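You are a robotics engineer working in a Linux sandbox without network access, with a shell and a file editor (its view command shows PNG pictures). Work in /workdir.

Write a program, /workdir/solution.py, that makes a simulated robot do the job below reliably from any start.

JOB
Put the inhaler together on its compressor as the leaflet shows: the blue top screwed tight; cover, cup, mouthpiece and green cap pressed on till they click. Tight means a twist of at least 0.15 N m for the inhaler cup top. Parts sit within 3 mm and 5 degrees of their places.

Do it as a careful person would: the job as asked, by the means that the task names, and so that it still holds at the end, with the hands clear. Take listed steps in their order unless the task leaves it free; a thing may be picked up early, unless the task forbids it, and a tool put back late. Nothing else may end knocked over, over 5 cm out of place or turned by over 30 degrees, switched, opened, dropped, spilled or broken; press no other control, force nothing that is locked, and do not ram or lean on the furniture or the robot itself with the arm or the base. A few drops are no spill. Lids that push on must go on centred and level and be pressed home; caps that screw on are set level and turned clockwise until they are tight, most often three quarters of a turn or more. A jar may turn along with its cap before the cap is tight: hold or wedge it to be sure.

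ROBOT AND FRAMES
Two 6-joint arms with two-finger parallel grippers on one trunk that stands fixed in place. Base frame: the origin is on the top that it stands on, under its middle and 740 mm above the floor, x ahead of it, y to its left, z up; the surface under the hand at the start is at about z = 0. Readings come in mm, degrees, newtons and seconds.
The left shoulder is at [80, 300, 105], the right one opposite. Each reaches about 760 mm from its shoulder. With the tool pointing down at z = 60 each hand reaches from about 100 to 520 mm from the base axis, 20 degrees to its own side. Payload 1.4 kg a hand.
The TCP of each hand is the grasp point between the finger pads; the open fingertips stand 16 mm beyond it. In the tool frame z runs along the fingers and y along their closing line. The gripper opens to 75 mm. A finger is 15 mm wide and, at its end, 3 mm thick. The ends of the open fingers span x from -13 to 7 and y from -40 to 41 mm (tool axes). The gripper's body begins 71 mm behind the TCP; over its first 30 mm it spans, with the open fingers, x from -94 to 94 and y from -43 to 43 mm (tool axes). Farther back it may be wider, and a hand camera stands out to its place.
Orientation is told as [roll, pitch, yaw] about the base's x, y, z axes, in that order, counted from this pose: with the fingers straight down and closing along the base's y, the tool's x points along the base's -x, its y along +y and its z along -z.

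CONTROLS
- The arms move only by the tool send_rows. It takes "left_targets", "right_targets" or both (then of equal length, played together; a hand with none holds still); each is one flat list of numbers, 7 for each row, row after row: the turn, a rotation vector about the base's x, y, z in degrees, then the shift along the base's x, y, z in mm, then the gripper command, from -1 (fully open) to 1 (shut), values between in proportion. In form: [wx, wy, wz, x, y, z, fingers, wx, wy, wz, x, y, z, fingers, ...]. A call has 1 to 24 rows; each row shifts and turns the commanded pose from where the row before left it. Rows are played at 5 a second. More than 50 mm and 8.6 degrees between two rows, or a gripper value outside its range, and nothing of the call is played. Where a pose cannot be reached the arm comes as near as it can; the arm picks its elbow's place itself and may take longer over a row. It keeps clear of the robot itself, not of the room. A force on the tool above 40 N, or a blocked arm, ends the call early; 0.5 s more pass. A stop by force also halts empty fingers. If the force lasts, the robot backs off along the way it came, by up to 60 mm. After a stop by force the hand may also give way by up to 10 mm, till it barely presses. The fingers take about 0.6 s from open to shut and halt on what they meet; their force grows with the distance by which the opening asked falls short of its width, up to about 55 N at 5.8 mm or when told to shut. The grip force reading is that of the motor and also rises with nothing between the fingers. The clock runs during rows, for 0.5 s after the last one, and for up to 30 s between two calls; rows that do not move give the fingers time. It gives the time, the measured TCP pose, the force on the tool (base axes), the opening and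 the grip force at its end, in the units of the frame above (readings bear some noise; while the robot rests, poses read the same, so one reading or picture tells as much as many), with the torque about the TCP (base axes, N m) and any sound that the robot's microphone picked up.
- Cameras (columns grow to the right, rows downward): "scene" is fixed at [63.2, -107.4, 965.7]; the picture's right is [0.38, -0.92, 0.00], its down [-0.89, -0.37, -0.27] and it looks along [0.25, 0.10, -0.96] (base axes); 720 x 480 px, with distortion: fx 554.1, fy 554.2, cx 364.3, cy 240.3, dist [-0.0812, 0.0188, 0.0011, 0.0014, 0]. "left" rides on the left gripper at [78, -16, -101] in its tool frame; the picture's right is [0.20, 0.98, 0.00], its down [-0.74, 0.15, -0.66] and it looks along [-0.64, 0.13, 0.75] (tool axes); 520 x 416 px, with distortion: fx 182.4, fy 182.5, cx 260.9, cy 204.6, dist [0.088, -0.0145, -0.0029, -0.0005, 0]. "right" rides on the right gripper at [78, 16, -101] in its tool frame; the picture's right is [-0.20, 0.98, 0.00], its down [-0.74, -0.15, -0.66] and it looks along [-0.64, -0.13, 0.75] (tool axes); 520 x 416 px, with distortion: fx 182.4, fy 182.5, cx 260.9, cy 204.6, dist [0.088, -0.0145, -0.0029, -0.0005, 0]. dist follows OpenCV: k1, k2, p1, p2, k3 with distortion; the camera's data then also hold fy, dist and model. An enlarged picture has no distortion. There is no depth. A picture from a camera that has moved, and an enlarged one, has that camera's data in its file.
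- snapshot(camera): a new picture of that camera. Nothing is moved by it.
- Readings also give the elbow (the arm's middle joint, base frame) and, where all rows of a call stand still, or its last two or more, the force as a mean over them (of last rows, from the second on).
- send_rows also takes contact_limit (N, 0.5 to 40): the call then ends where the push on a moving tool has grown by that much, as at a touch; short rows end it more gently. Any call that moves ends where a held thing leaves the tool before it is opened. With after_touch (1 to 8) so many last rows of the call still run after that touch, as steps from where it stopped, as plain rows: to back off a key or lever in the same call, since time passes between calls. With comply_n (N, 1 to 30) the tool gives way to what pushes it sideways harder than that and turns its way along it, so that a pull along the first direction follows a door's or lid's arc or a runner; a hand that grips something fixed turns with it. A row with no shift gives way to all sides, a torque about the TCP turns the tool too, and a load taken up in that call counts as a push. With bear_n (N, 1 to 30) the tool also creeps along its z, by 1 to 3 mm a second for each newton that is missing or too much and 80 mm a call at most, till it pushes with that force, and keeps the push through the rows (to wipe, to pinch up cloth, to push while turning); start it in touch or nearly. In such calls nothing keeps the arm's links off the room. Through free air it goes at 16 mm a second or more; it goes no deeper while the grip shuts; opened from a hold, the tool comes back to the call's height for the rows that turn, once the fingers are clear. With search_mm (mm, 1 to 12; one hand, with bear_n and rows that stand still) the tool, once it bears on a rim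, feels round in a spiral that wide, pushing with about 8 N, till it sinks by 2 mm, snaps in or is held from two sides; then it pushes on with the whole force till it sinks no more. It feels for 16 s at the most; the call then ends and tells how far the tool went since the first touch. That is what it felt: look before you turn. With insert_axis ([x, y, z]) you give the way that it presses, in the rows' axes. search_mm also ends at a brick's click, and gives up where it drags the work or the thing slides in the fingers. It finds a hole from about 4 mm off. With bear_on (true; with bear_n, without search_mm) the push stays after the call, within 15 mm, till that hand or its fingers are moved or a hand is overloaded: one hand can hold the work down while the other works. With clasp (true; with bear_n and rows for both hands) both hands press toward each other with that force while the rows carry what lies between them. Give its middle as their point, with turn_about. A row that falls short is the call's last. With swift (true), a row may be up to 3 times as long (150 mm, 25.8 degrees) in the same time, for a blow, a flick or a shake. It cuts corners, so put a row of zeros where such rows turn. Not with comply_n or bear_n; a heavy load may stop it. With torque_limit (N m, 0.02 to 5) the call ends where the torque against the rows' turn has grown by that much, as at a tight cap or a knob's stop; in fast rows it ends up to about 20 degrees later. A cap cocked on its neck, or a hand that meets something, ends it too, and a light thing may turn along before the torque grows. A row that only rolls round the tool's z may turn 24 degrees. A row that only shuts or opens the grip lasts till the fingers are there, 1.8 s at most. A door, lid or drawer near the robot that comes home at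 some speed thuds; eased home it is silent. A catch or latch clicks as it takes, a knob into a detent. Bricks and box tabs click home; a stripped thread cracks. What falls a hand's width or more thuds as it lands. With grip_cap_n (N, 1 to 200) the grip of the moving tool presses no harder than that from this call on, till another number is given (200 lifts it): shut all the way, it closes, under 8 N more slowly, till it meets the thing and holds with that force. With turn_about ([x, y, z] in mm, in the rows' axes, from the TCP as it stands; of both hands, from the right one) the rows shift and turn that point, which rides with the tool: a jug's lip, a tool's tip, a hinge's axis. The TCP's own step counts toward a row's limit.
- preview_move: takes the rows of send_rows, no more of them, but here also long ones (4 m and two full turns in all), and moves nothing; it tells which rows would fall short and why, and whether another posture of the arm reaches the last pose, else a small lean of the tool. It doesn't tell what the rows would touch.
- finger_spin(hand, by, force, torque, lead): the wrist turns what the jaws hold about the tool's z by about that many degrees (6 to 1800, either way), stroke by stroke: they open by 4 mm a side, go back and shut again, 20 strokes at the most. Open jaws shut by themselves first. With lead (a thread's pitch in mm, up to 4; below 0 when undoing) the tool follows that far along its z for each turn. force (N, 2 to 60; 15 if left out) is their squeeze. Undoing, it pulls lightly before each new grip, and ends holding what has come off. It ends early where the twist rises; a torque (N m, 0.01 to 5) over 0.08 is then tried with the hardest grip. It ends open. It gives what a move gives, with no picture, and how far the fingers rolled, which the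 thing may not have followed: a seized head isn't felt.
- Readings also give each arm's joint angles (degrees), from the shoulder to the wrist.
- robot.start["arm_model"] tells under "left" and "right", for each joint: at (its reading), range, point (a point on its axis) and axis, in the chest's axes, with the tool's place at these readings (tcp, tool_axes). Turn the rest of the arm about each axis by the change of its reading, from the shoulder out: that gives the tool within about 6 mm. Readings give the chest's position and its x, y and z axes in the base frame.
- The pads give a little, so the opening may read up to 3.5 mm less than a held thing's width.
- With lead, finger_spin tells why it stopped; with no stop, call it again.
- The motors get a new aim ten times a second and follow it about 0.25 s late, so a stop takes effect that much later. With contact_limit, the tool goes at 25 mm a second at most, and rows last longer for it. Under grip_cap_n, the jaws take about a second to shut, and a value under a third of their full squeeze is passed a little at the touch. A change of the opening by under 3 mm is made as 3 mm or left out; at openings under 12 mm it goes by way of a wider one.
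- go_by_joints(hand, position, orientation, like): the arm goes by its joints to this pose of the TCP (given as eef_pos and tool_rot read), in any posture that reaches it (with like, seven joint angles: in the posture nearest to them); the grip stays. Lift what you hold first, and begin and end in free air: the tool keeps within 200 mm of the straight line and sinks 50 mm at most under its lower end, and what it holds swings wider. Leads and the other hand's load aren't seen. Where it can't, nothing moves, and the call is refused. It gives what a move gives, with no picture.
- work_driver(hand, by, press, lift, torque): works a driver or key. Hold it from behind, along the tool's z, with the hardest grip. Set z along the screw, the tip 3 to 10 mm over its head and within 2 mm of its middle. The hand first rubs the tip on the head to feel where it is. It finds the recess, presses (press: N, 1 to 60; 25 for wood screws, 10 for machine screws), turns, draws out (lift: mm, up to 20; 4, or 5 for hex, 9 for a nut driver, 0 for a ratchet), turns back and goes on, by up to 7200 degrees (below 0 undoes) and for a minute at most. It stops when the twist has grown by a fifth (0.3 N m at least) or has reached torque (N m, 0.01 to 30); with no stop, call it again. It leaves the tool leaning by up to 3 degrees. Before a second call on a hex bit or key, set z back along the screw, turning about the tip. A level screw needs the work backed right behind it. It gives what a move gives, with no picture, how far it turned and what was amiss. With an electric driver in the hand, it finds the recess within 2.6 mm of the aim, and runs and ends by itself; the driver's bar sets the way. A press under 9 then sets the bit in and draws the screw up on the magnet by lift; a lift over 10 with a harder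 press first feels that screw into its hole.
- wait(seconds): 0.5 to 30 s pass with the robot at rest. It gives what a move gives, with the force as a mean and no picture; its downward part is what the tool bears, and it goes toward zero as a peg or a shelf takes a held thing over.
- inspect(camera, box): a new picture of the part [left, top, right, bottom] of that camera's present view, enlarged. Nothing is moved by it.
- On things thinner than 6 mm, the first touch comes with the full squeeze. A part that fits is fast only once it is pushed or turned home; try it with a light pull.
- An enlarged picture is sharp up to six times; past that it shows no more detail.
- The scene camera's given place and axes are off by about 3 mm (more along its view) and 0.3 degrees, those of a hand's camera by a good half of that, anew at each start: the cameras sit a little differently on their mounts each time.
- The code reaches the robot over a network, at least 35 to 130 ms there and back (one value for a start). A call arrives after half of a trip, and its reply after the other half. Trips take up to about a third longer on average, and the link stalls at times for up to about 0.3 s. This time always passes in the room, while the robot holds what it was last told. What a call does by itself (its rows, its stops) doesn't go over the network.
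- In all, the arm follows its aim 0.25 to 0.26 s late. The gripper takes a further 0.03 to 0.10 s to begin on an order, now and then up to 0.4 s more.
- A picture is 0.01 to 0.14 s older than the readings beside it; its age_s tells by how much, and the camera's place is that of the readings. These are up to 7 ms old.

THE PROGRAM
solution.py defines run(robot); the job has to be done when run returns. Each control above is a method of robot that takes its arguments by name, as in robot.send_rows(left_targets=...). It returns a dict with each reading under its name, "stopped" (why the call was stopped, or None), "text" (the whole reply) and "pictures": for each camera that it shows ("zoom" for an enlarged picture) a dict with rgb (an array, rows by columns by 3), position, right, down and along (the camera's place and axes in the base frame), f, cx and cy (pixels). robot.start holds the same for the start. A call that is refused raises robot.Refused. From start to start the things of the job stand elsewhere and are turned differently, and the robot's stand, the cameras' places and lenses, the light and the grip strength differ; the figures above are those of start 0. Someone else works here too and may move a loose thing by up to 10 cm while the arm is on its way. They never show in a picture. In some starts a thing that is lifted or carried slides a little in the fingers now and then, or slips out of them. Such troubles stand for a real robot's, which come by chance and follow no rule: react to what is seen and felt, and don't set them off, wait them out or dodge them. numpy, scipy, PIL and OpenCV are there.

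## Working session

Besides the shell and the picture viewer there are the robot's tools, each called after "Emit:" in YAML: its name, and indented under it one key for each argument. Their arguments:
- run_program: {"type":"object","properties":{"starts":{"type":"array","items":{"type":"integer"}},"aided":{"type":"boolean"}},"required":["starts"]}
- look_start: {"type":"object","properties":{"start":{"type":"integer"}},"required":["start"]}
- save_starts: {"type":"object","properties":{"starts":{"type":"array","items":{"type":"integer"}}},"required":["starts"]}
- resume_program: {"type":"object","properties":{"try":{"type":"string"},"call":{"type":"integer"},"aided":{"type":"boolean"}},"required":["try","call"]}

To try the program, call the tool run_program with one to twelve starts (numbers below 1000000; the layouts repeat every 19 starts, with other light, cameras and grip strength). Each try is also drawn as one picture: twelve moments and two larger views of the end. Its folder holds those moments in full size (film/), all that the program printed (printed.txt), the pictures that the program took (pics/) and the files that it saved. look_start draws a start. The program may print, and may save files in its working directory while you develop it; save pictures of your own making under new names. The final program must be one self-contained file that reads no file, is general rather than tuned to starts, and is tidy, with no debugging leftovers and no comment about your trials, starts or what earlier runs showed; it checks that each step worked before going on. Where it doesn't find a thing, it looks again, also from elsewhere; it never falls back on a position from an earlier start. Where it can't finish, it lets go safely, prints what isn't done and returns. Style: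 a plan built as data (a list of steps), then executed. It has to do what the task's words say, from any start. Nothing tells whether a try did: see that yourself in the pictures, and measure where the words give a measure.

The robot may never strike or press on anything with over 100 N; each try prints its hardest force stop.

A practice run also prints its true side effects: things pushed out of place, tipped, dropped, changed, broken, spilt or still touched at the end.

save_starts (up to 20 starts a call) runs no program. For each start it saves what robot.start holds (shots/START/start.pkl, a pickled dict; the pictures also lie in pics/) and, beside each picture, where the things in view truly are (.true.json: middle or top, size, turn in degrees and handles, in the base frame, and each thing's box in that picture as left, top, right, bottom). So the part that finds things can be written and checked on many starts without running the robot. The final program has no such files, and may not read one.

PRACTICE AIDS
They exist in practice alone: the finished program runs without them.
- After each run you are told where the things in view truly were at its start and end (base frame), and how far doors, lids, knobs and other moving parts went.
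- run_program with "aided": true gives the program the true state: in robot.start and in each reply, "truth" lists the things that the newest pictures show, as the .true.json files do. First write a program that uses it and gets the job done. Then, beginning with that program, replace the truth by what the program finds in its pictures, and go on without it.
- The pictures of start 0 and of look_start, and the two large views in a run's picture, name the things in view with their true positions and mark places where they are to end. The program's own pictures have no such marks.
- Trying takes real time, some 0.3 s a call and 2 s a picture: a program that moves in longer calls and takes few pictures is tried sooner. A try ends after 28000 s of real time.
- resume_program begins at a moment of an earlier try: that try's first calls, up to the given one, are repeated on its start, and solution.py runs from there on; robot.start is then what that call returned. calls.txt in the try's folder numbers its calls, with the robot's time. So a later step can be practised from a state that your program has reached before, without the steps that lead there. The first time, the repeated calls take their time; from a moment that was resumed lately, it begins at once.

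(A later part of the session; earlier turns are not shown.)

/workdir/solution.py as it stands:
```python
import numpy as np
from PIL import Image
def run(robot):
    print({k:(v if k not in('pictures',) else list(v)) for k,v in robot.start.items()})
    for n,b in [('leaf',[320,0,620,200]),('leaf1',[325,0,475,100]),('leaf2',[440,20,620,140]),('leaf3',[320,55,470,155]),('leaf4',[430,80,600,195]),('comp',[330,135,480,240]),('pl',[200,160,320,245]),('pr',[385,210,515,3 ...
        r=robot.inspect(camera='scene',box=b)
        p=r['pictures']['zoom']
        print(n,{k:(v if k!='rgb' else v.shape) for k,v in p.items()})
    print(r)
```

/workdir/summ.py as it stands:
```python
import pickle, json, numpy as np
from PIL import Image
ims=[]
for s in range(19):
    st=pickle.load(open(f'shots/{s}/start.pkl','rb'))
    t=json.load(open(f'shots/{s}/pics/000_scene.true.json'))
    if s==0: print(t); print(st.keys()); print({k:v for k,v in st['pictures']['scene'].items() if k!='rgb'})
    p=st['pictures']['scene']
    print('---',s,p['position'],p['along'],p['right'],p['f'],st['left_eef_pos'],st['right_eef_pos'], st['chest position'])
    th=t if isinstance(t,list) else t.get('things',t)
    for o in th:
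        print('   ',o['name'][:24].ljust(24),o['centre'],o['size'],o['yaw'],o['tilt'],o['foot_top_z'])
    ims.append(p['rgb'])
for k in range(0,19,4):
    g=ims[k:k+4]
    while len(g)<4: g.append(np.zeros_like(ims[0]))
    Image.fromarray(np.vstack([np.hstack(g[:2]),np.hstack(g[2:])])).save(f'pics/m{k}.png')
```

View /workdir/pics/m0.png

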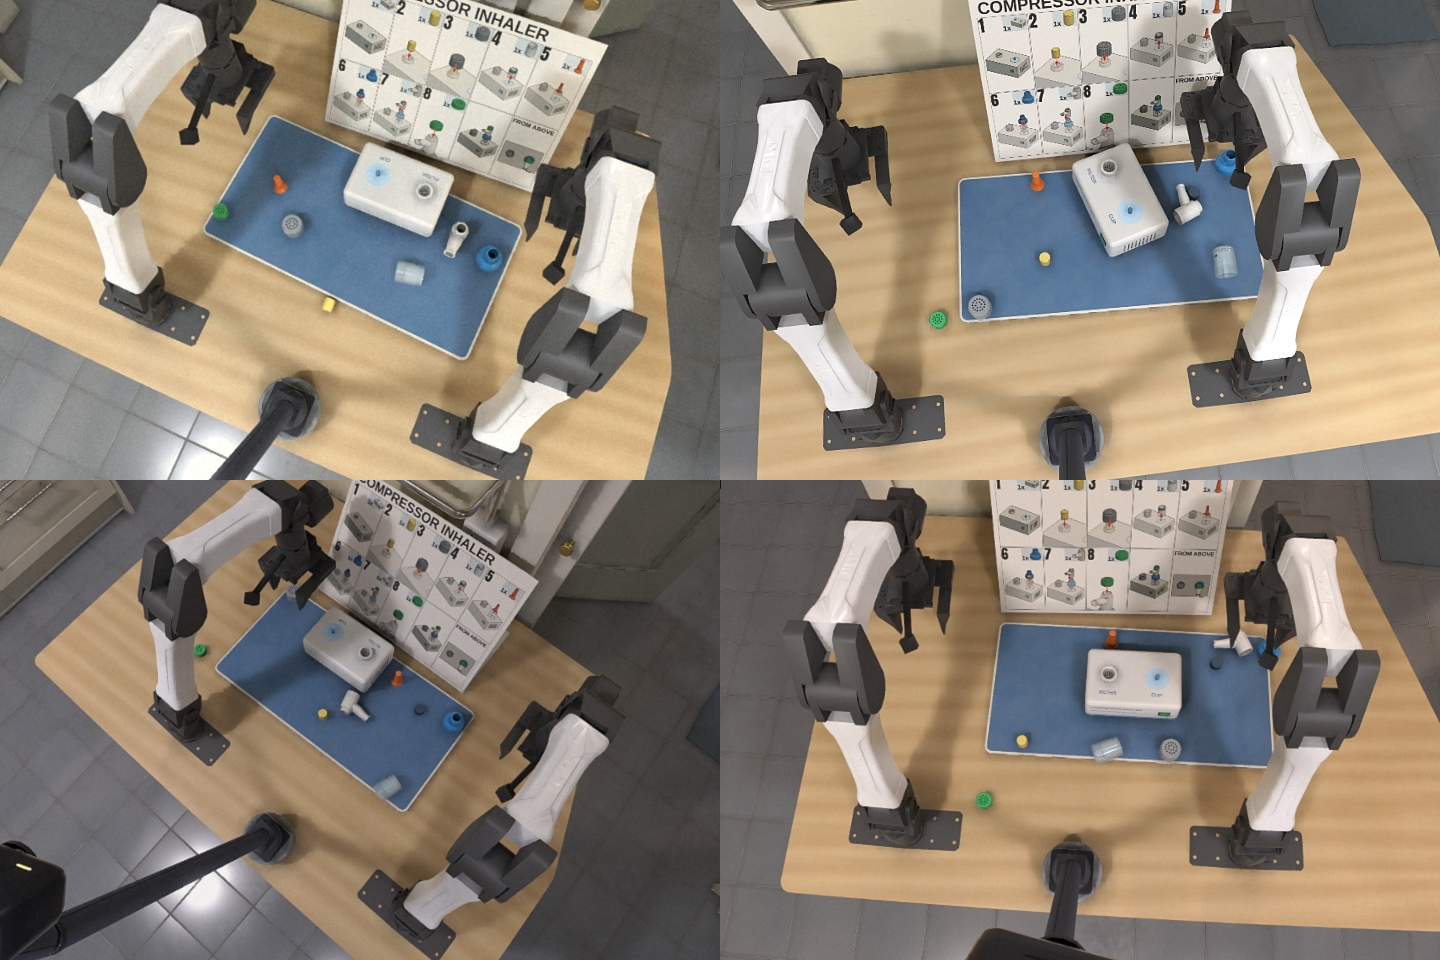

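View /workdir/pics/m4.png

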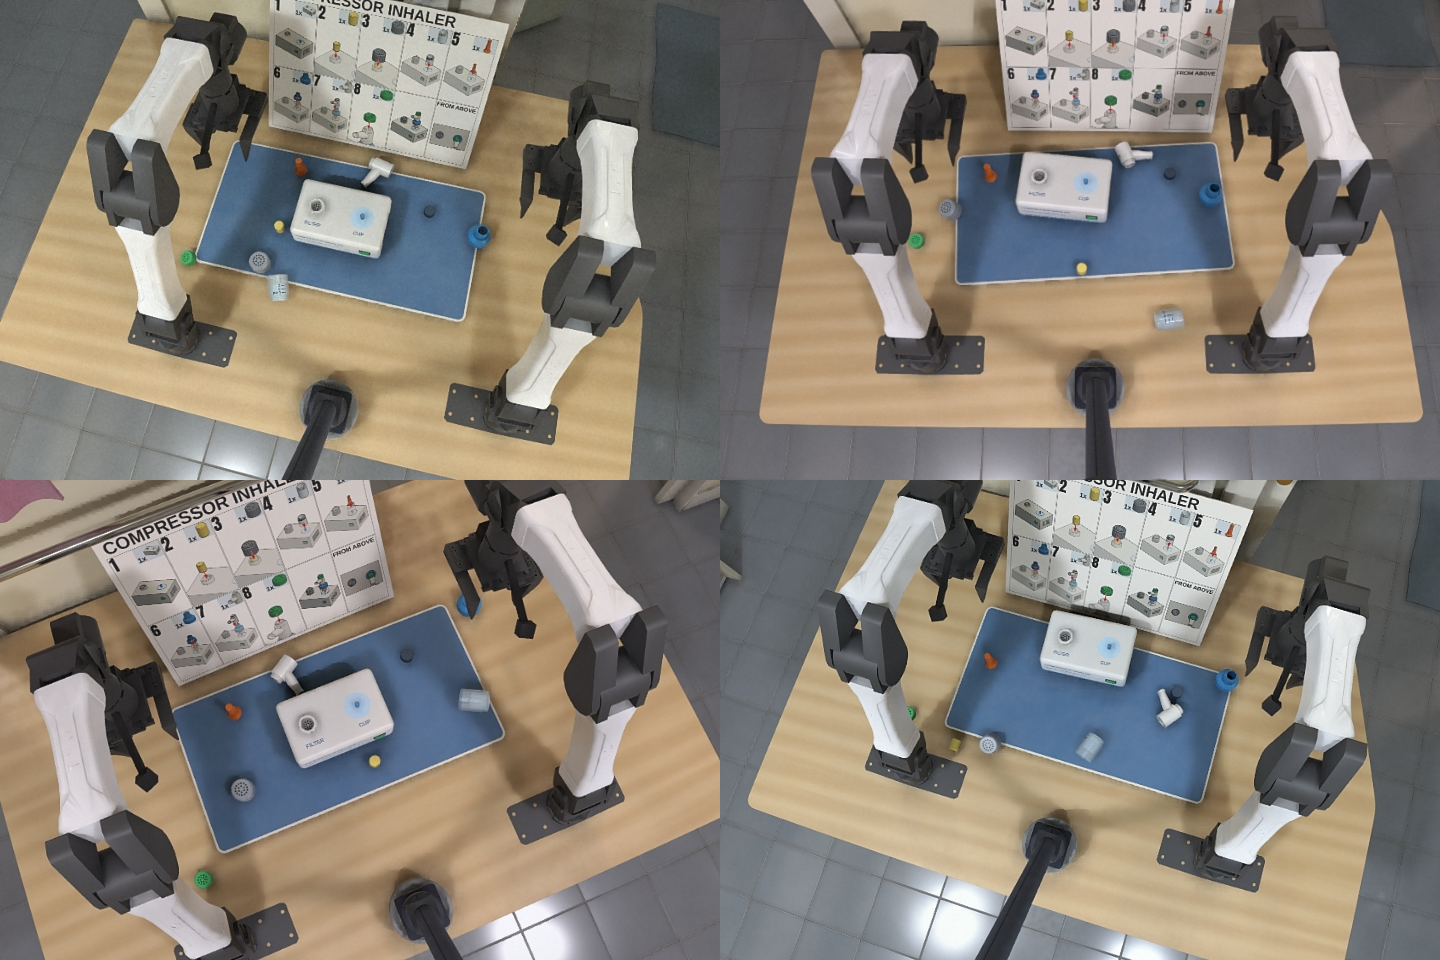

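View /workdir/pics/m8.png

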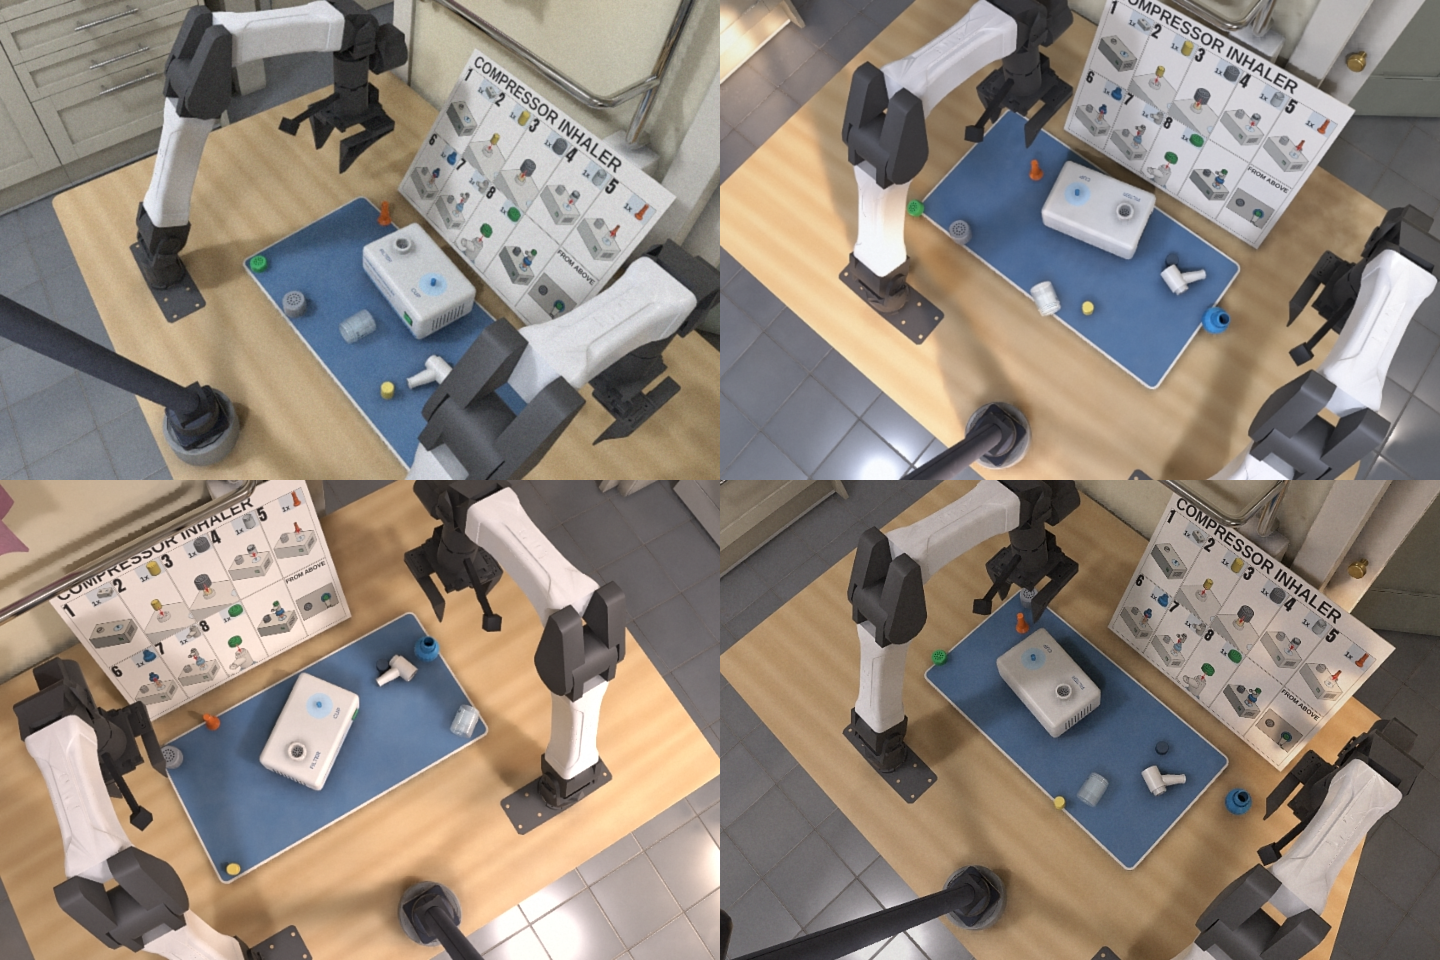

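View /workdir/pics/m12.png

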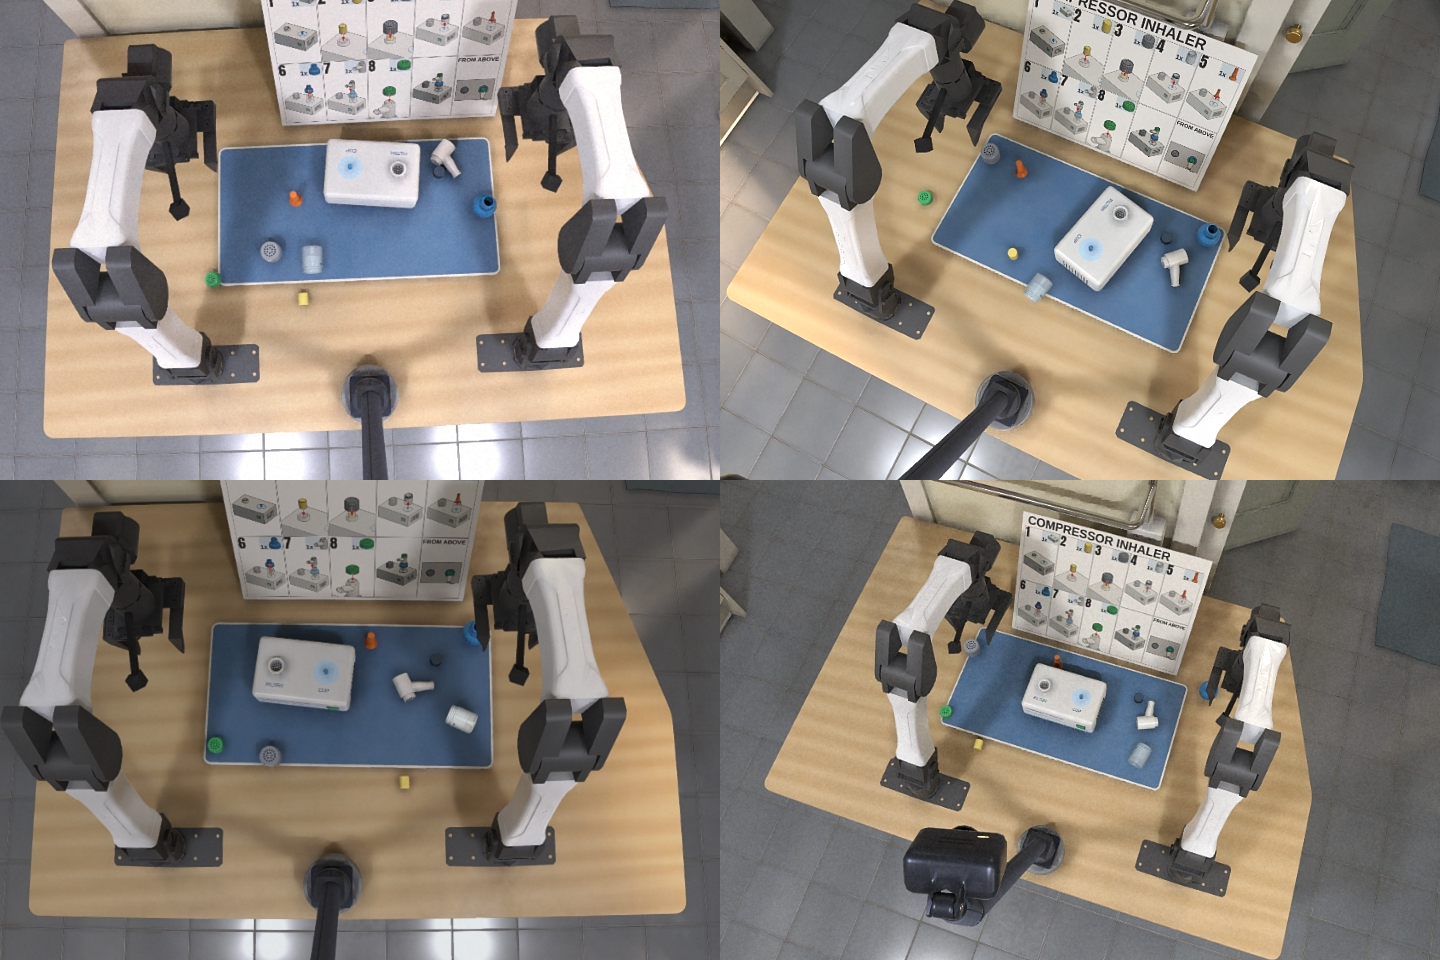

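View /workdir/pics/m16.png

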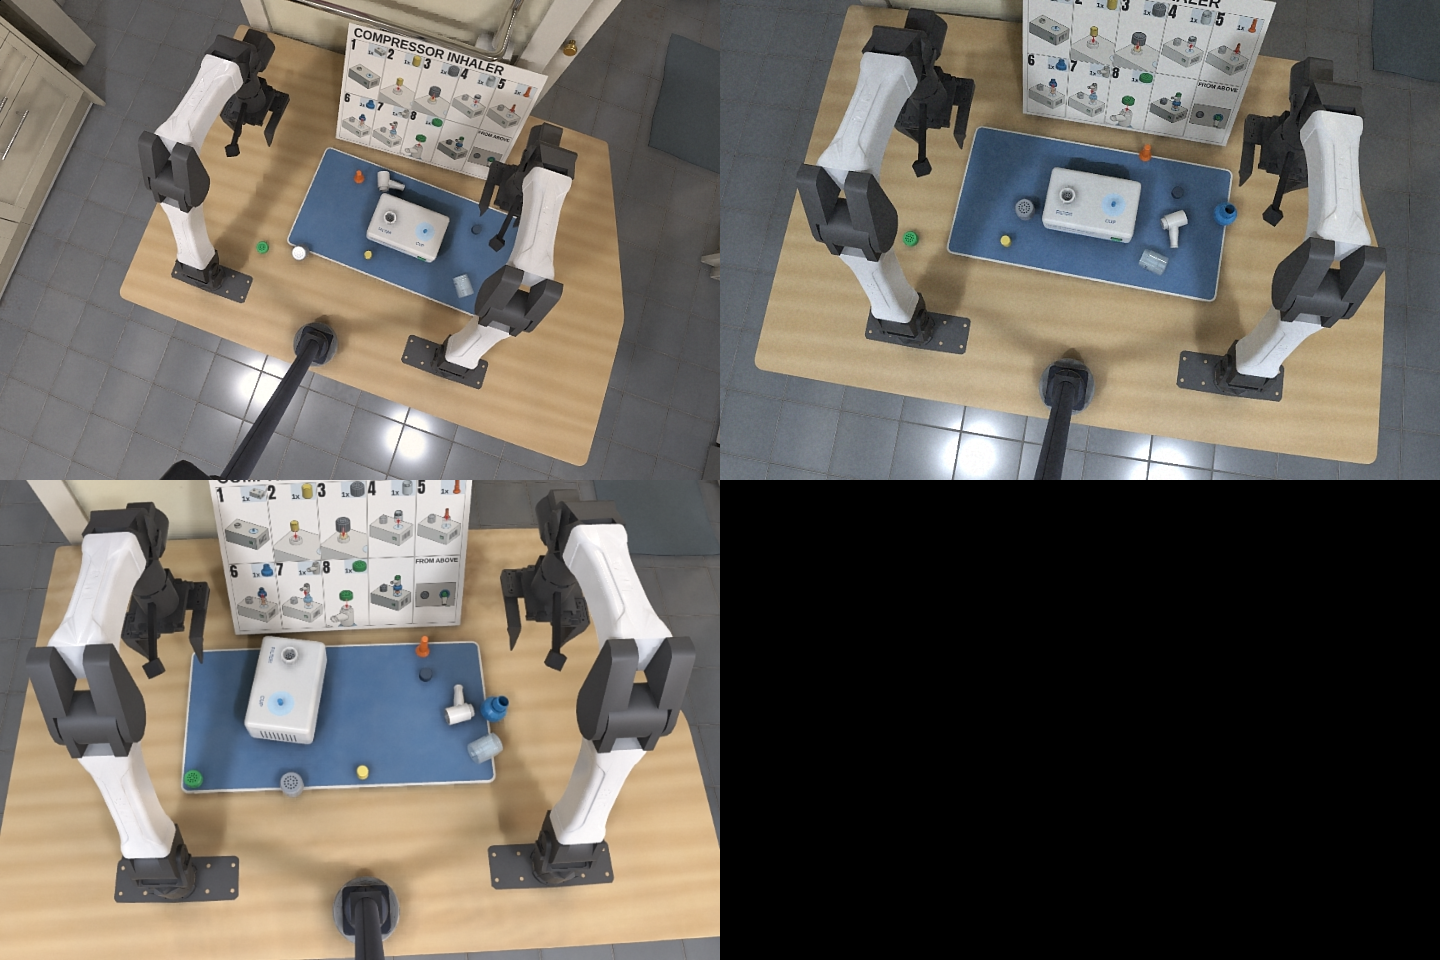

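```bash
mkdir -p /workdir/src /workdir/tools; cd /workdir; mv summ.py tools/; cat > tools/kin0.py <<'EOF'
import pickle, numpy as np
from scipy.spatial.transform import Rotation as Ro
np.set_printoptions(precision=2,suppress=True)
for s in (0,4,12):
  st=pickle.load(open(f'shots/{s}/start.pkl','rb'))
  for h in ('left','right'):
    m=st['arm_model'][h]
    q0=np.array(m['at']); P=np.array(m['point'],float); A=np.array(m['axis'],float)
    q=np.array([0,0,0,90,90,90,0.])
    T=np.eye(4); out=[]
    for i in range(7):
        if np.linalg.norm(A[i])==0: continue
        a=A[i]/np.linalg.norm(A[i])
        out.append((T[:3,:3]@P[i]+T[:3,3],T[:3,:3]@a))
        R=Ro.from_rotvec(a*np.radians(q[i]-q0[i])).as_matrix()
        M=np.eye(4);M[:3,:3]=R;M[:3,3]=P[i]-R@P[i]
        T=T@M
    print(s,h)
    for p,a in out: print('  ',p,a)
    print('  tcp',T[:3,:3]@np.array(m['tcp'])+T[:3,3]); print((T[:3,:3]@np.array(m['tool_axes']).T).T.round(4).tolist())
    print(st[h+'_eef_pos'],m['tcp'])
EOF
python3 tools/kin0.py; for s in 0 1 2; do cat shots/$s/pics/000_left.json; echo; done; free -g; python3 -c "import numba" ; python3 -c "import torch"; python3 -c "import matplotlib; print(matplotlib.__version__)"; python3 -c "import mujoco"; which gcc g++ cc
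```

```text
0 left
   [ 60.  300.  -40.9] [ 0.  0. -1.]
   [ 80.   299.96  -0.  ] [0. 1. 0.]
   [ 80.04 299.94 264.03] [0. 1. 0.]
   [325.01 300.02 324.03] [ 0.  1. -0.]
   [364.48 300.03 249.98] [ 1. -0. -0.]
   [324.99 299.98 214.72] [ 0. -0.  1.]
  tcp [281.02 300.    83.78]
[[-1.0, -0.0001, 0.0], [-0.0001, 1.0, 0.0001], [-0.0, 0.0001, -1.0]]
[397.6, 295.0, 114.2] [397.4, 294.9, 9.3]
0 right
   [  60.  -300.   -40.9] [0. 0. 1.]
   [  80.   -299.97   -0.  ] [-0.  1.  0.]
   [  80.02 -299.94  264.01] [-0.  1.  0.]
   [ 324.99 -299.94  324.02] [-0.  1. -0.]
   [ 364.51 -299.96  250.11] [-1. -0. -0.]
   [ 324.94 -299.99  214.8 ] [-0. -0. -1.]
  tcp [ 280.97 -300.01   83.78]
[[-1.0, -0.0002, -0.0], [-0.0002, 1.0, 0.0], [-0.0, -0.0001, -1.0]]
[398.6, -295.0, 121.9] [398.7, -294.9, 16.8]
4 left
   [ 60.  300.  -40.9] [ 0.  0. -1.]
   [ 80. 300.  -0.] [-0.  1.  0.]
   [ 79.94 299.94 264.02] [-0.  1. -0.]
   [325.   299.99 324.07] [-0.  1. -0.]
   [364.51 299.98 250.1 ] [1. 0. 0.]
   [325.   300.03 214.77] [-0. -0.  1.]
  tcp [280.95 299.96  83.76]
[[-1.0, 0.0001, -0.0001], [0.0001, 1.0, -0.0], [0.0002, 0.0, -1.0]]
[398.1, 294.1, 111.0] [398.1, 294.2, 6.0]
4 right
   [  60.  -300.   -40.9] [0. 0. 1.]
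   [  80.   -299.94   -0.  ] [0. 1. 0.]
   [  80.02 -299.96  264.01] [0. 1. 0.]
   [ 324.99 -299.96  324.02] [0. 1. 0.]
   [ 364.5  -300.03  249.95] [-1.  0.  0.]
   [ 325.05 -299.96  214.69] [-0.  0. -1.]
  tcp [ 280.99 -300.02   83.69]
[[-1.0, 0.0, 0.0001], [-0.0, 1.0, 0.0001], [-0.0001, 0.0001, -1.0]]
[397.7, -295.2, 121.9] [397.8, -295.1, 16.9]
12 left
   [ 60.  300.  -40.9] [ 0.  0. -1.]
   [ 80.   300.01  -0.  ] [0. 1. 0.]
   [ 80.   299.99 264.03] [0. 1. 0.]
   [324.96 299.92 324.07] [0. 1. 0.]
   [364.42 299.93 250.06] [ 1. -0.  0.]
   [325.   300.   214.76] [-0.  0.  1.]
  tcp [280.95 299.96  83.83]
[[-1.0, 0.0001, -0.0001], [0.0001, 1.0, -0.0001], [0.0, -0.0001, -1.0]]
[398.3, 293.4, 121.3] [398.4, 293.5, 16.3]
12 right
   [  60.  -300.   -40.9] [0. 0. 1.]
   [  80.   -299.95    0.  ] [0. 1. 0.]
   [  79.98 -300.    264.05] [ 0.  1. -0.]
   [ 324.93 -299.99  324.02] [ 0.  1. -0.]
   [ 364.5  -299.98  250.09] [-1.  0. -0.]
   [ 324.99 -299.98  214.7 ] [ 0. -0. -1.]
  tcp [ 280.97 -299.99   83.7 ]
[[-1.0, 0.0001, -0.0001], [0.0001, 1.0, -0.0001], [0.0002, -0.0, -1.0]]
[398.1, -295.3, 121.5] [398.2, -295.4, 16.6]
{"position": [320.9, 280.0, 217.0], "right": [-0.2112, 0.9774, -0.0074], "down": [0.7445, 0.1657, 0.6467], "along": [0.6332, 0.1311, -0.7628], "f": 182.4, "cx": 260.9, "cy": 204.6, "fy": 182.5, "dist": [0.088, -0.0145, -0.0029, -0.0005, 0], "model": "radial", "age_s": 0.03}
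{"position": [320.4, 279.1, 216.6], "right": [-0.204, 0.9789, -0.0076], "down": [0.747, 0.1607, 0.6451], "along": [0.6327, 0.1259, -0.7641], "f": 182.4, "cx": 260.9, "cy": 204.6, "fy": 182.5, "dist": [0.088, -0.0145, -0.0029, -0.0005, 0], "model": "radial", "age_s": 0.095}
{"position": [320.7, 277.8, 217.7], "right": [-0.2068, 0.9783, -0.0121], "down": [0.7439, 0.1653, 0.6475], "along": [0.6354, 0.125, -0.762], "f": 182.4, "cx": 260.9, "cy": 204.6, "fy": 182.5, "dist": [0.088, -0.0145, -0.0029, -0.0005, 0], "model": "radial", "age_s": 0.03}
               total        used        free      shared  buff/cache   available
Mem:               3           0           3           0           0           3
Swap:              0           0           0Traceback (most recent call last):
  File "<string>", line 1, in <module>
    import numba
ModuleNotFoundError: No module named 'numba'
Traceback (most recent call last):
  File "<string>", line 1, in <module>
    import torch
ModuleNotFoundError: No module named 'torch'
Traceback (most recent call last):
  File "<string>", line 1, in <module>
    import matplotlib; print(matplotlib.__version__)
    ^^^^^^^^^^^^^^^^^
ModuleNotFoundError: No module named 'matplotlib'
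which: no gcc in (/usr/local/sbin:/usr/local/bin:/usr/sbin:/usr/bin:/sbin:/bin)
which: no g++ in (/usr/local/sbin:/usr/local/bin:/usr/sbin:/usr/bin:/sbin:/bin)
which: no cc in (/usr/local/sbin:/usr/local/bin:/usr/sbin:/usr/bin:/sbin:/bin)
```

```bash
cd /workdir; cat > src/geo.py <<'EOF'
import math

import cv2
import numpy as np
from scipy.spatial.transform import Rotation

UP = np.array([0.0, 0.0, 1.0])
TOOL_DOWN = np.diag([-1.0, 1.0, -1.0])
SIDE = {"left": 1.0, "right": -1.0}
OTHER = {"left": "right", "right": "left"}


# ---------------------------------------------------------------- geometry

def unit(v):
    v = np.asarray(v, float)
    return v / max(np.linalg.norm(v), 1e-12)


def turn(rotvec_deg):
    return cv2.Rodrigues(np.radians(np.asarray(rotvec_deg, float)))[0]


def turn_of(R):
    return np.degrees(Rotation.from_matrix(R).as_rotvec())


def angle(a, b):
    return math.degrees(math.atan2(np.linalg.norm(np.cross(a, b)), np.dot(a, b)))


def swing(a, b):
    """The least rotation that takes direction a to direction b."""
    return turn(unit(np.cross(a, b)) * angle(a, b))


def heading(deg):
    return np.array([math.cos(math.radians(deg)), math.sin(math.radians(deg)), 0.0])


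def bearing(v):
    return math.degrees(math.atan2(v[1], v[0]))


def wrap(deg):
    return (deg + 180.0) % 360.0 - 180.0


def pose(R=None, p=(0, 0, 0)):
    T = np.eye(4)
    if R is not None:
        T[:3, :3] = R
    T[:3, 3] = p
    return T


def inv(T):
    return pose(T[:3, :3].T, -T[:3, :3].T @ T[:3, 3])


def apply(T, points):
    return np.asarray(points, float) @ T[:3, :3].T + T[:3, 3]


def shifted(T, by):
    return pose(T[:3, :3], T[:3, 3] + by)


def turned(T, rotvec_deg, about):
    R = turn(rotvec_deg)
    return pose(R @ T[:3, :3], about + R @ (T[:3, 3] - about))


def gap(A, B):
    """Distance (mm) and angle (degrees) between two poses."""
    return np.linalg.norm(A[:3, 3] - B[:3, 3]), np.linalg.norm(turn_of(A[:3, :3] @ B[:3, :3].T))


def blend(A, B, s):
    return pose(turn(turn_of(B[:3, :3] @ A[:3, :3].T) * s) @ A[:3, :3], A[:3, 3] + (B[:3, 3] - A[:3, 3]) * s)


def axes(z, x_hint):
    z = unit(z)
    x = unit(np.asarray(x_hint, float) - np.dot(x_hint, z) * z)
    return np.column_stack([x, np.cross(z, x), z])


def tool_axes(yaw, lean=0.0):
    """Fingers down with the camera behind them, seen along yaw; then leaning forward by lean."""
    return turn([0, 0, yaw]) @ turn([0, -lean, 0]) @ TOOL_DOWN


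# ---------------------------------------------------------------- arm kinematics

UPPER_ARM, FOREARM, WRIST_LINK = 264.0, math.hypot(245.0, 60.0), 74.0
FOREARM_RISE = math.degrees(math.atan2(60.0, 245.0))
WRIST_IN_TOOL = np.array([-44.0, 0.0, -166.2])
JOINT_LOW = np.array([-148.0, -88.0, 2.0, -88.0, 2.0, -118.0])
JOINT_HIGH = np.array([173.0, 118.0, 175.0, 88.0, 178.0, 118.0])


def chain(hand, q):
    """Tool pose, joint points and joint axes for six joint angles."""
    s = SIDE[hand]
    out = heading(-s * q[0])
    across = np.array([-out[1], out[0], 0.0])
    foot = np.array([60.0, 300.0 * s, 105.0])
    shoulder = foot + 20.0 * out
    a = math.radians(q[1])
    elbow = shoulder + UPPER_ARM * (math.sin(a) * out + math.cos(a) * UP)
    a = math.radians(q[1] + q[2] - FOREARM_RISE)
    knuckle = elbow + FOREARM * (math.sin(a) * out + math.cos(a) * UP)
    link = np.column_stack([out, across, UP]) @ turn([0, q[1] + q[2] + q[3] - 180.0, 0])
    wrist = knuckle - WRIST_LINK * link[:, 2]
    R = link @ turn([s * (q[4] - 90.0), 0, 0]) @ turn([0, 0, s * q[5]]) @ TOOL_DOWN
    points = np.array([foot, shoulder, elbow, knuckle, wrist, wrist])
    joint_axes = np.array([-s * UP, across, across, across, s * link[:, 0], -s * R[:, 2]])
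    return pose(R, wrist - R @ WRIST_IN_TOOL), points, joint_axes


def joints_for(hand, T):
    """Joint angles for a tool pose with the elbow up, or None where it is too far."""
    s = SIDE[hand]
    R = T[:3, :3]
    w = T[:3, 3] + R @ WRIST_IN_TOOL - (60.0, 300.0 * s, 105.0)
    yaw = math.atan2(w[1], w[0])
    c, n = math.cos(yaw), math.sin(yaw)
    z_out, z_across = c * R[0, 2] + n * R[1, 2], c * R[1, 2] - n * R[0, 2]
    lean = math.atan2(z_out, -R[2, 2])
    side = math.asin(max(-1.0, min(1.0, z_across)))
    r = math.hypot(w[0], w[1]) - 20.0 - WRIST_LINK * math.sin(lean)
    h = w[2] + WRIST_LINK * math.cos(lean)
    d = math.hypot(r, h)
    if not 40.0 < d < UPPER_ARM + FOREARM:
        return None
    q2 = math.degrees(math.atan2(r, h) - math.acos((UPPER_ARM ** 2 + d * d - FOREARM ** 2) / (2 * UPPER_ARM * d)))
    q3 = FOREARM_RISE + math.degrees(math.acos((d * d - UPPER_ARM ** 2 - FOREARM ** 2) / (2 * UPPER_ARM * FOREARM)))
    ahead = np.array([c * math.cos(lean), n * math.cos(lean), math.sin(lean)])
    q6 = math.degrees(math.atan2(-ahead @ R[:, 1], -ahead @ R[:, 0]))
    return np.array([-s * math.degrees(yaw), q2, q3, 180.0 - math.degrees(lean) - q2 - q3,
                     90.0 + s * math.degrees(side), s * q6])


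def joint_room(hand, T):
    """Degrees left to the nearest joint limit or stretched elbow; below zero where T is out of reach."""
    q = joints_for(hand, T)
    if q is None:
        return -90.0
    return min((q - JOINT_LOW).min(), (JOINT_HIGH - q).min(), q[2] - FOREARM_RISE - 15.0, (70.0 - abs(q[4] - 90.0)))
EOF
cat > tools/kin1.py <<'EOF'
import sys; sys.path.insert(0,'src')
from geo import *
import pickle
np.set_printoptions(precision=2,suppress=True)
st=pickle.load(open('shots/0/start.pkl','rb'))
rng=np.random.default_rng(0)
for h in SIDE:
    m=st['arm_model'][h]
    q0=np.array(m['at']); P=np.array(m['point'],float); A=np.array(m['axis'],float)
    for k in range(3):
        q=rng.uniform([-60,0,50,-60,30,-110],[60,60,120,80,150,110]); q7=np.insert(q,2,0)
        T=np.eye(4)
        for i in range(7):
            if i==2: continue
            R=turn(unit(A[i])*(q7[i]-q0[i])); T=T@pose(R,P[i]-R@P[i])
        Tm=T@pose(np.array(m['tool_axes']).T,m['tcp']); Tm[2,3]+=105
        Tc=chain(h,q)[0]
        print(gap(Tm,Tc), joints_for(h,Tc)-q)
    R=Rotation.from_euler('xyz',st[h+'_tool_rot'],degrees=True).as_matrix()@TOOL_DOWN
    print(joints_for(h,pose(R,st[h+'_eef_pos'])),st[h+'_joint angles'])
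print('min lean for reach; rows z, cols r; for relative yaw 0,45,90')
for ry in (0,30,60,90):
  print('rel yaw',ry)
  for z in (20,60,100,140,180,220,260):
    row=[]
    for r in (100,150,200,250,300,350,400,450,500,550,600):
        ok=[l for l in range(-60,95,5) if joint_room('left',pose(tool_axes(ry,l),(60+r,300,z)))>4]
        row.append(f'{ok[0]:3d}..{ok[-1]:<3d}' if ok else '   --   ')
    print(f'{z:4d}',' '.join(row))
EOF
python3 tools/kin1.py
```

```text
(np.float64(0.07782978878568564), np.float64(0.007106934520825624)) [ 0.  0. -0.  0.  0.  0.]
(np.float64(0.075056197154618), np.float64(0.006411854433689751)) [ 0. -0.  0.  0.  0.  0.]
(np.float64(0.09656418117898752), np.float64(0.0046432421449231044)) [ 0. -0.  0. -0.  0.  0.]
[ 0.43 25.22 76.28 79.2  89.39  0.93] [0.4, 25.1, 0.0, 76.4, 79.2, 89.4, 0.9]
(np.float64(0.0638383967403173), np.float64(0.008193493243696963)) [ 0. -0.  0. -0.  0. -0.]
(np.float64(0.08649361944713056), np.float64(0.010559073661388686)) [-0.  0.  0. -0.  0. -0.]
(np.float64(0.03762093188725004), np.float64(0.009674419416462857)) [ 0.  0. -0.  0.  0.  0.]
[ 0.45 25.88 73.61 81.5  89.39  0.75] [0.5, 25.9, 0.0, 73.5, 81.5, 89.4, 0.8]
min lean for reach; rows z, cols r; for relative yaw 0,45,90
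rel yaw 0
  20 -60..35  -50..45  -40..50  -30..55  -25..60  -15..75  -10..80    0..80   10..85   25..90   35..90 
  60 -45..40  -35..50  -30..60  -25..60  -15..70  -10..80   -5..85    5..85   15..90   25..90   40..90 
 100 -20..45  -20..55  -15..65  -15..70  -10..75   -5..85    5..90   10..90   20..90   30..90   40..90 
 140  10..50    0..60   -5..70   -5..80    0..85    5..90   10..90   15..90   25..90   35..90   45..90 
 180  25..50   15..65   10..75    5..90   10..90   10..90   15..90   20..90   30..90   40..90   50..90 
 220  40..50   25..75   20..85   15..90   15..90   20..90   25..90   30..90   35..90   45..90   55..90 
 260  45..50   35..75   30..90   25..90   25..90   25..90   30..90   35..90   45..90   50..90   60..90 
rel yaw 30
  20 -60..50  -55..65  -45..60  -35..65  -25..75  -20..80  -10..80    0..85   10..90   25..90   40..90 
  60 -50..45  -40..65  -35..70  -25..70  -20..80  -10..85   -5..85    5..90   15..90   30..90   40..90 
 100 -20..40  -20..65  -20..70  -15..80  -10..85   -5..90    0..90   10..90   20..90   35..90   45..90 
 140  10..35    0..60   -5..70   -5..85    0..90    5..90   10..90   15..90   25..90   40..90   50..90 
 180    --     15..55   10..70   10..85   10..90   10..90   15..90   25..90   35..90   45..90   55..90 
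 220    --     35..50   25..70   20..85   20..90   20..90   25..90   30..90   40..90   50..90   60..90 
 260    --       --     35..70   30..85   30..90   30..90   35..90   40..90   50..90   55..90   65..90 
rel yaw 60
  20 -60..40  -60..50  -55..65  -50..65  -40..65  -30..65  -20..65   -5..65   10..70   35..70   60..70 
  60 -60..40  -50..50  -45..65  -40..65  -30..65  -25..65  -10..65    0..65   20..70   40..70   65..70 
 100 -20..25  -30..50  -30..65  -25..65  -20..65  -10..65    0..65   10..65   25..70   50..70   70..70 
 140    --      0..35  -10..60  -10..65   -5..65    0..65   10..65   25..65   35..70   60..70     --   
 180    --       --     15..45   10..65   15..65   20..65   25..65   35..65   50..70   65..70     --   
 220    --       --       --       --     35..65   35..65   40..65   50..65   60..70     --       --   
 260    --       --       --       --       --     55..65   55..65   60..65   70..70     --       --   
rel yaw 90
  20 -60..25  -60..30  -60..35  -60..40  -60..45  -60..50  -60..50  -45..50  -10..15     --       --   
  60 -60..25  -60..30  -60..35  -60..40  -60..45  -60..50  -50..50  -35..35     --       --       --   
 100 -25..10  -50..30  -55..35  -55..40  -50..45  -50..45  -35..35     --       --       --       --   
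 140    --       --    -25..20  -35..25  -35..25  -25..20     --       --       --       --       --   
 180    --       --       --       --       --       --       --       --       --       --       --   
 220    --       --       --       --       --       --       --       --       --       --       --   
 260    --       --       --       --       --       --       --       --       --       --       --   
```

```bash
cd /workdir; cat > src/exp_common.py <<'EOF'
import pickle, time
np.set_printoptions(precision=2,suppress=True,linewidth=200)
def rd(r,h):
    return pose(Rotation.from_euler('xyz',r[h+'_tool_rot'],degrees=True).as_matrix()@TOOL_DOWN,r[h+'_eef_pos'])
class X:
    def __init__(s,robot):
        s.robot=robot; s.r=robot.start
        s.cmd={h:rd(s.r,h) for h in SIDE}; s.g={h:-1.0 for h in SIDE}; s.log=[]
    def rep(s,h,tag=''):
        r=s.r; T=rd(r,h)
        print(f"{tag:14s} t={r['t']:.1f} {h} pos",T[:3,3],'err',T[:3,3]-s.cmd[h][:3,3],'rot',turn_of(T[:3,:3]@s.cmd[h][:3,:3].T),'F',r[h+'_contact_force'],'M',r[h+'_ft_torque'],'op',r[h+'_opening'],r[h+'_finger_force'],r['stopped'] or '')
    def go(s,h,T,g=None,step=30,ang=6,tail=0,tag='',**kw):
        if g is not None: s.g[h]=g
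        A=s.cmd[h]; d,a=gap(A,T); n=max(1,int(math.ceil(max(d/step,a/ang))))
        row=list(turn_of(T[:3,:3]@A[:3,:3].T)/n)+list((T[:3,3]-A[:3,3])/n)+[s.g[h]]
        rows=[row]*n+[[0]*6+[s.g[h]]]*tail
        for i in range(0,len(rows),24):
            s.r=s.robot.send_rows(**{h+'_targets':[float(v) for r in rows[i:i+24] for v in r]},**kw)
        s.cmd[h]=T
        s.rep(h,tag)
        return s.r
    def by(s,h,d,**kw): return s.go(h,shifted(s.cmd[h],np.array(d,float)),**kw)
    def pic(s,cam,box=None,tag=''):
        r=s.robot.snapshot(camera=cam) if box is None else s.robot.inspect(camera=cam,box=[float(b) for b in box])
        p=list(r['pictures'].values())[0]
        s.log.append(dict(tag=tag,cam=cam,pic=p,r={k:v for k,v in r.items() if k!='pictures'}))
        return p
    def save(s): pickle.dump(s.log,open('log.pkl','wb'))
EOF
cat > src/e1.py <<'EOF'
def run(robot):
    x=X(robot); h='left'
    t0=time.time()
    for i in range(3): x.by(h,[0,0,0],tag='zero')
    print(x.r['text']); print(x.r.keys(), list(x.r['pictures']))
    x.by(h,[0,0,40],tag='up40'); x.by(h,[0,0,0],tag='zero'); x.by(h,[0,0,0],tail=4,tag='zero')
    x.go(h,pose(tool_axes(-45,30),(300,120,150)),tag='go')
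    x.by(h,[0,0,0],tag='zero')
    for d in ([1,0,0],[-1,0,0],[0,1,0],[0,-1,0],[0,0,1],[0,0,-1]):
        for i in range(5): x.by(h,np.array(d)*2,tag=str(d))
    print('time',time.time()-t0)
    x.pic('left'); x.pic('scene')
    x.go('right',pose(tool_axes(60,60),(290,-80,170)),tag='go')
    x.pic('right'); x.pic('scene'); x.pic('left')
    x.by(h,[0,0,0],g=1,tail=3,tag='shut')
    x.pic('right'); x.pic('left'); x.pic('left',[200,130,320,226]);x.pic('left',[230,154,290,202])
    print('time',time.time()-t0)
    x.save()
EOF
cat src/geo.py src/exp_common.py src/e1.py > solution.py
```

```text
(no output)
```

Emit:
run_program:
  starts: [0]
  aided: true

```text
start 0: the program ran to its end; ended at 40 s after 49 calls; force stops 0; side effects: none; picture: runs/003_start0/film.png
truly, at the start (base frame, mm): inhaler compressor middle [418.0, -25.0, 49.0], turned 89.0 degrees; felt air filter middle [185.0, 12.0, 9.0], turned -91.0 degrees; mist jet cone middle [352.0, 183.0, 31.0], turned -60.0 degrees; air filter cover middle [290.0, 127.0, 21.0], turned 45.0 degrees; inhaler medicine cup middle [286.0, -98.0, 27.0], turned -12.0 degrees; inhaler cup top middle [369.0, -220.0, 29.0], turned -138.0 degrees; inhaler mouthpiece middle [371.0, -152.0, 31.0], turned -94.0 degrees; air valve cap middle [265.0, 263.0, 15.0], turned 148.0 degrees; blue work board middle [335.0, 11.0, 11.0], turned -94.0 degrees; inhaler leaflet middle [614.0, -44.0, 133.0], turned -88.0 degrees
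truly, at the end (base frame, mm): inhaler compressor middle [418.0, -25.0, 49.0], turned 89.0 degrees; felt air filter middle [185.0, 12.0, 9.0], turned -91.0 degrees; mist jet cone middle [352.0, 183.0, 31.0], turned -60.0 degrees; air filter cover middle [290.0, 127.0, 21.0], turned 45.0 degrees; inhaler medicine cup middle [286.0, -98.0, 27.0], turned -12.0 degrees; inhaler cup top middle [369.0, -220.0, 29.0], turned -138.0 degrees; inhaler mouthpiece middle [371.0, -152.0, 31.0], turned -94.0 degrees; air valve cap middle [265.0, 263.0, 15.0], turned 148.0 degrees; blue work board middle [335.0, 11.0, 11.0], turned -94.0 degrees; inhaler leaflet middle [614.0, -44.0, 133.0], turned -88.0 degrees
1.4] M [0.01, 0.01, 0.02] op 74.9 0.0 
[0, -1, 0]     t=23.0 left pos [300.8 124.8 145.9] err [ 0.8 -1.2 -4.1] rot [-0.13 -0.01  0.35] F [1.1, -0.6, 0.1] M [-0.02, 0.01, 0.0] op 74.9 0.0 
[0, -1, 0]     t=23.8 left pos [300.4 124.2 146. ] err [ 0.4  0.2 -4. ] rot [-0.13 -0.01  0.25] F [1.1, 1.0, -0.4] M [0.03, 0.0, -0.02] op 74.9 0.1 
[0, -1, 0]     t=24.6 left pos [299.3 122.7 145.9] err [-0.7  0.7 -4.1] rot [-0.13 -0.01 -0.05] F [0.4, 1.1, 0.6] M [0.0, 0.02, -0.02] op 74.9 0.0 
[0, -1, 0]     t=25.4 left pos [298.6 122.1 146.1] err [-1.4  2.1 -3.9] rot [-0.13 -0.01 -0.25] F [1.0, 1.3, 0.5] M [0.02, 0.04, -0.07] op 74.9 0.1 
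[0, 0, 1]      t=26.2 left pos [298.3 121.7 146.1] err [-1.7  1.7 -5.9] rot [-0.13 -0.01 -0.35] F [0.3, 0.8, 0.2] M [0.0, -0.01, -0.03] op 74.9 0.1 
[0, 0, 1]      t=27.1 left pos [298.3 121.5 146.3] err [-1.7  1.5 -7.7] rot [-0.13 -0.01 -0.35] F [-0.9, 2.4, -2.2] M [-0.04, -0.03, -0.11] op 74.9 0.1 
[0, 0, 1]      t=27.9 left pos [298.6 120.9 147.1] err [-1.4  0.9 -8.9] rot [-0.27 -0.15 -0.35] F [-2.1, 1.9, -3.2] M [-0.03, -0.05, -0.08] op 74.9 0.1 
[0, 0, 1]      t=28.8 left pos [298.5 120.5 149. ] err [-1.5  0.5 -9. ] rot [-0.27 -0.15 -0.35] F [-1.3, 0.7, -2.5] M [-0.04, -0.03, -0.06] op 74.9 0.1 
[0, 0, 1]      t=29.6 left pos [298.5 119.8 151.9] err [-1.5 -0.2 -8.1] rot [-0.42 -0.29 -0.35] F [-1.0, 1.2, -3.2] M [-0.01, -0.06, -0.06] op 74.9 0.1 
[0, 0, -1]     t=30.4 left pos [298.6 119.8 152.5] err [-1.4 -0.2 -5.5] rot [-0.48 -0.23 -0.4 ] F [-1.0, 1.1, -2.3] M [-0.06, -0.01, -0.06] op 74.9 0.1 
[0, 0, -1]     t=31.2 left pos [298.7 119.9 152.5] err [-1.3 -0.1 -3.5] rot [-0.48 -0.23 -0.4 ] F [-0.4, 0.5, -0.9] M [-0.04, -0.01, -0.07] op 74.9 0.0 
[0, 0, -1]     t=32.0 left pos [298.7 119.8 152.5] err [-1.3 -0.2 -1.5] rot [-0.48 -0.23 -0.4 ] F [0.3, -0.3, 0.6] M [-0.02, 0.04, -0.06] op 74.9 0.0 
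[0, 0, -1]     t=32.8 left pos [298.2 119.9 151.6] err [-1.8 -0.1 -0.4] rot [-0.41 -0.16 -0.4 ] F [2.0, -0.5, 2.0] M [0.03, 0.06, -0.06] op 74.9 0.0 
[0, 0, -1]     t=33.6 left pos [298.1 120.3 149.5] err [-1.9  0.3 -0.5] rot [-0.33 -0.09 -0.3 ] F [0.4, -1.4, 2.4] M [0.04, 0.08, -0.03] op 74.9 0.1 
time 20.13494563102722
go             t=37.3 right pos [290.9 -83.8 165.7] err [ 0.9 -3.8 -4.3] rot [-1.08  1.49 -1.1 ] F [3.6, -0.2, 1.7] M [-0.05, 0.08, -0.06] op 74.9 0.1 
shut           t=39.5 left pos [298.4 120.4 148. ] err [-1.6  0.4 -2. ] rot [-0.33 -0.09 -0.3 ] F [1.5, -0.7, 1.6] M [0.02, 0.04, -0.03] op 0.0 42.5 
time 30.10777258872986
```

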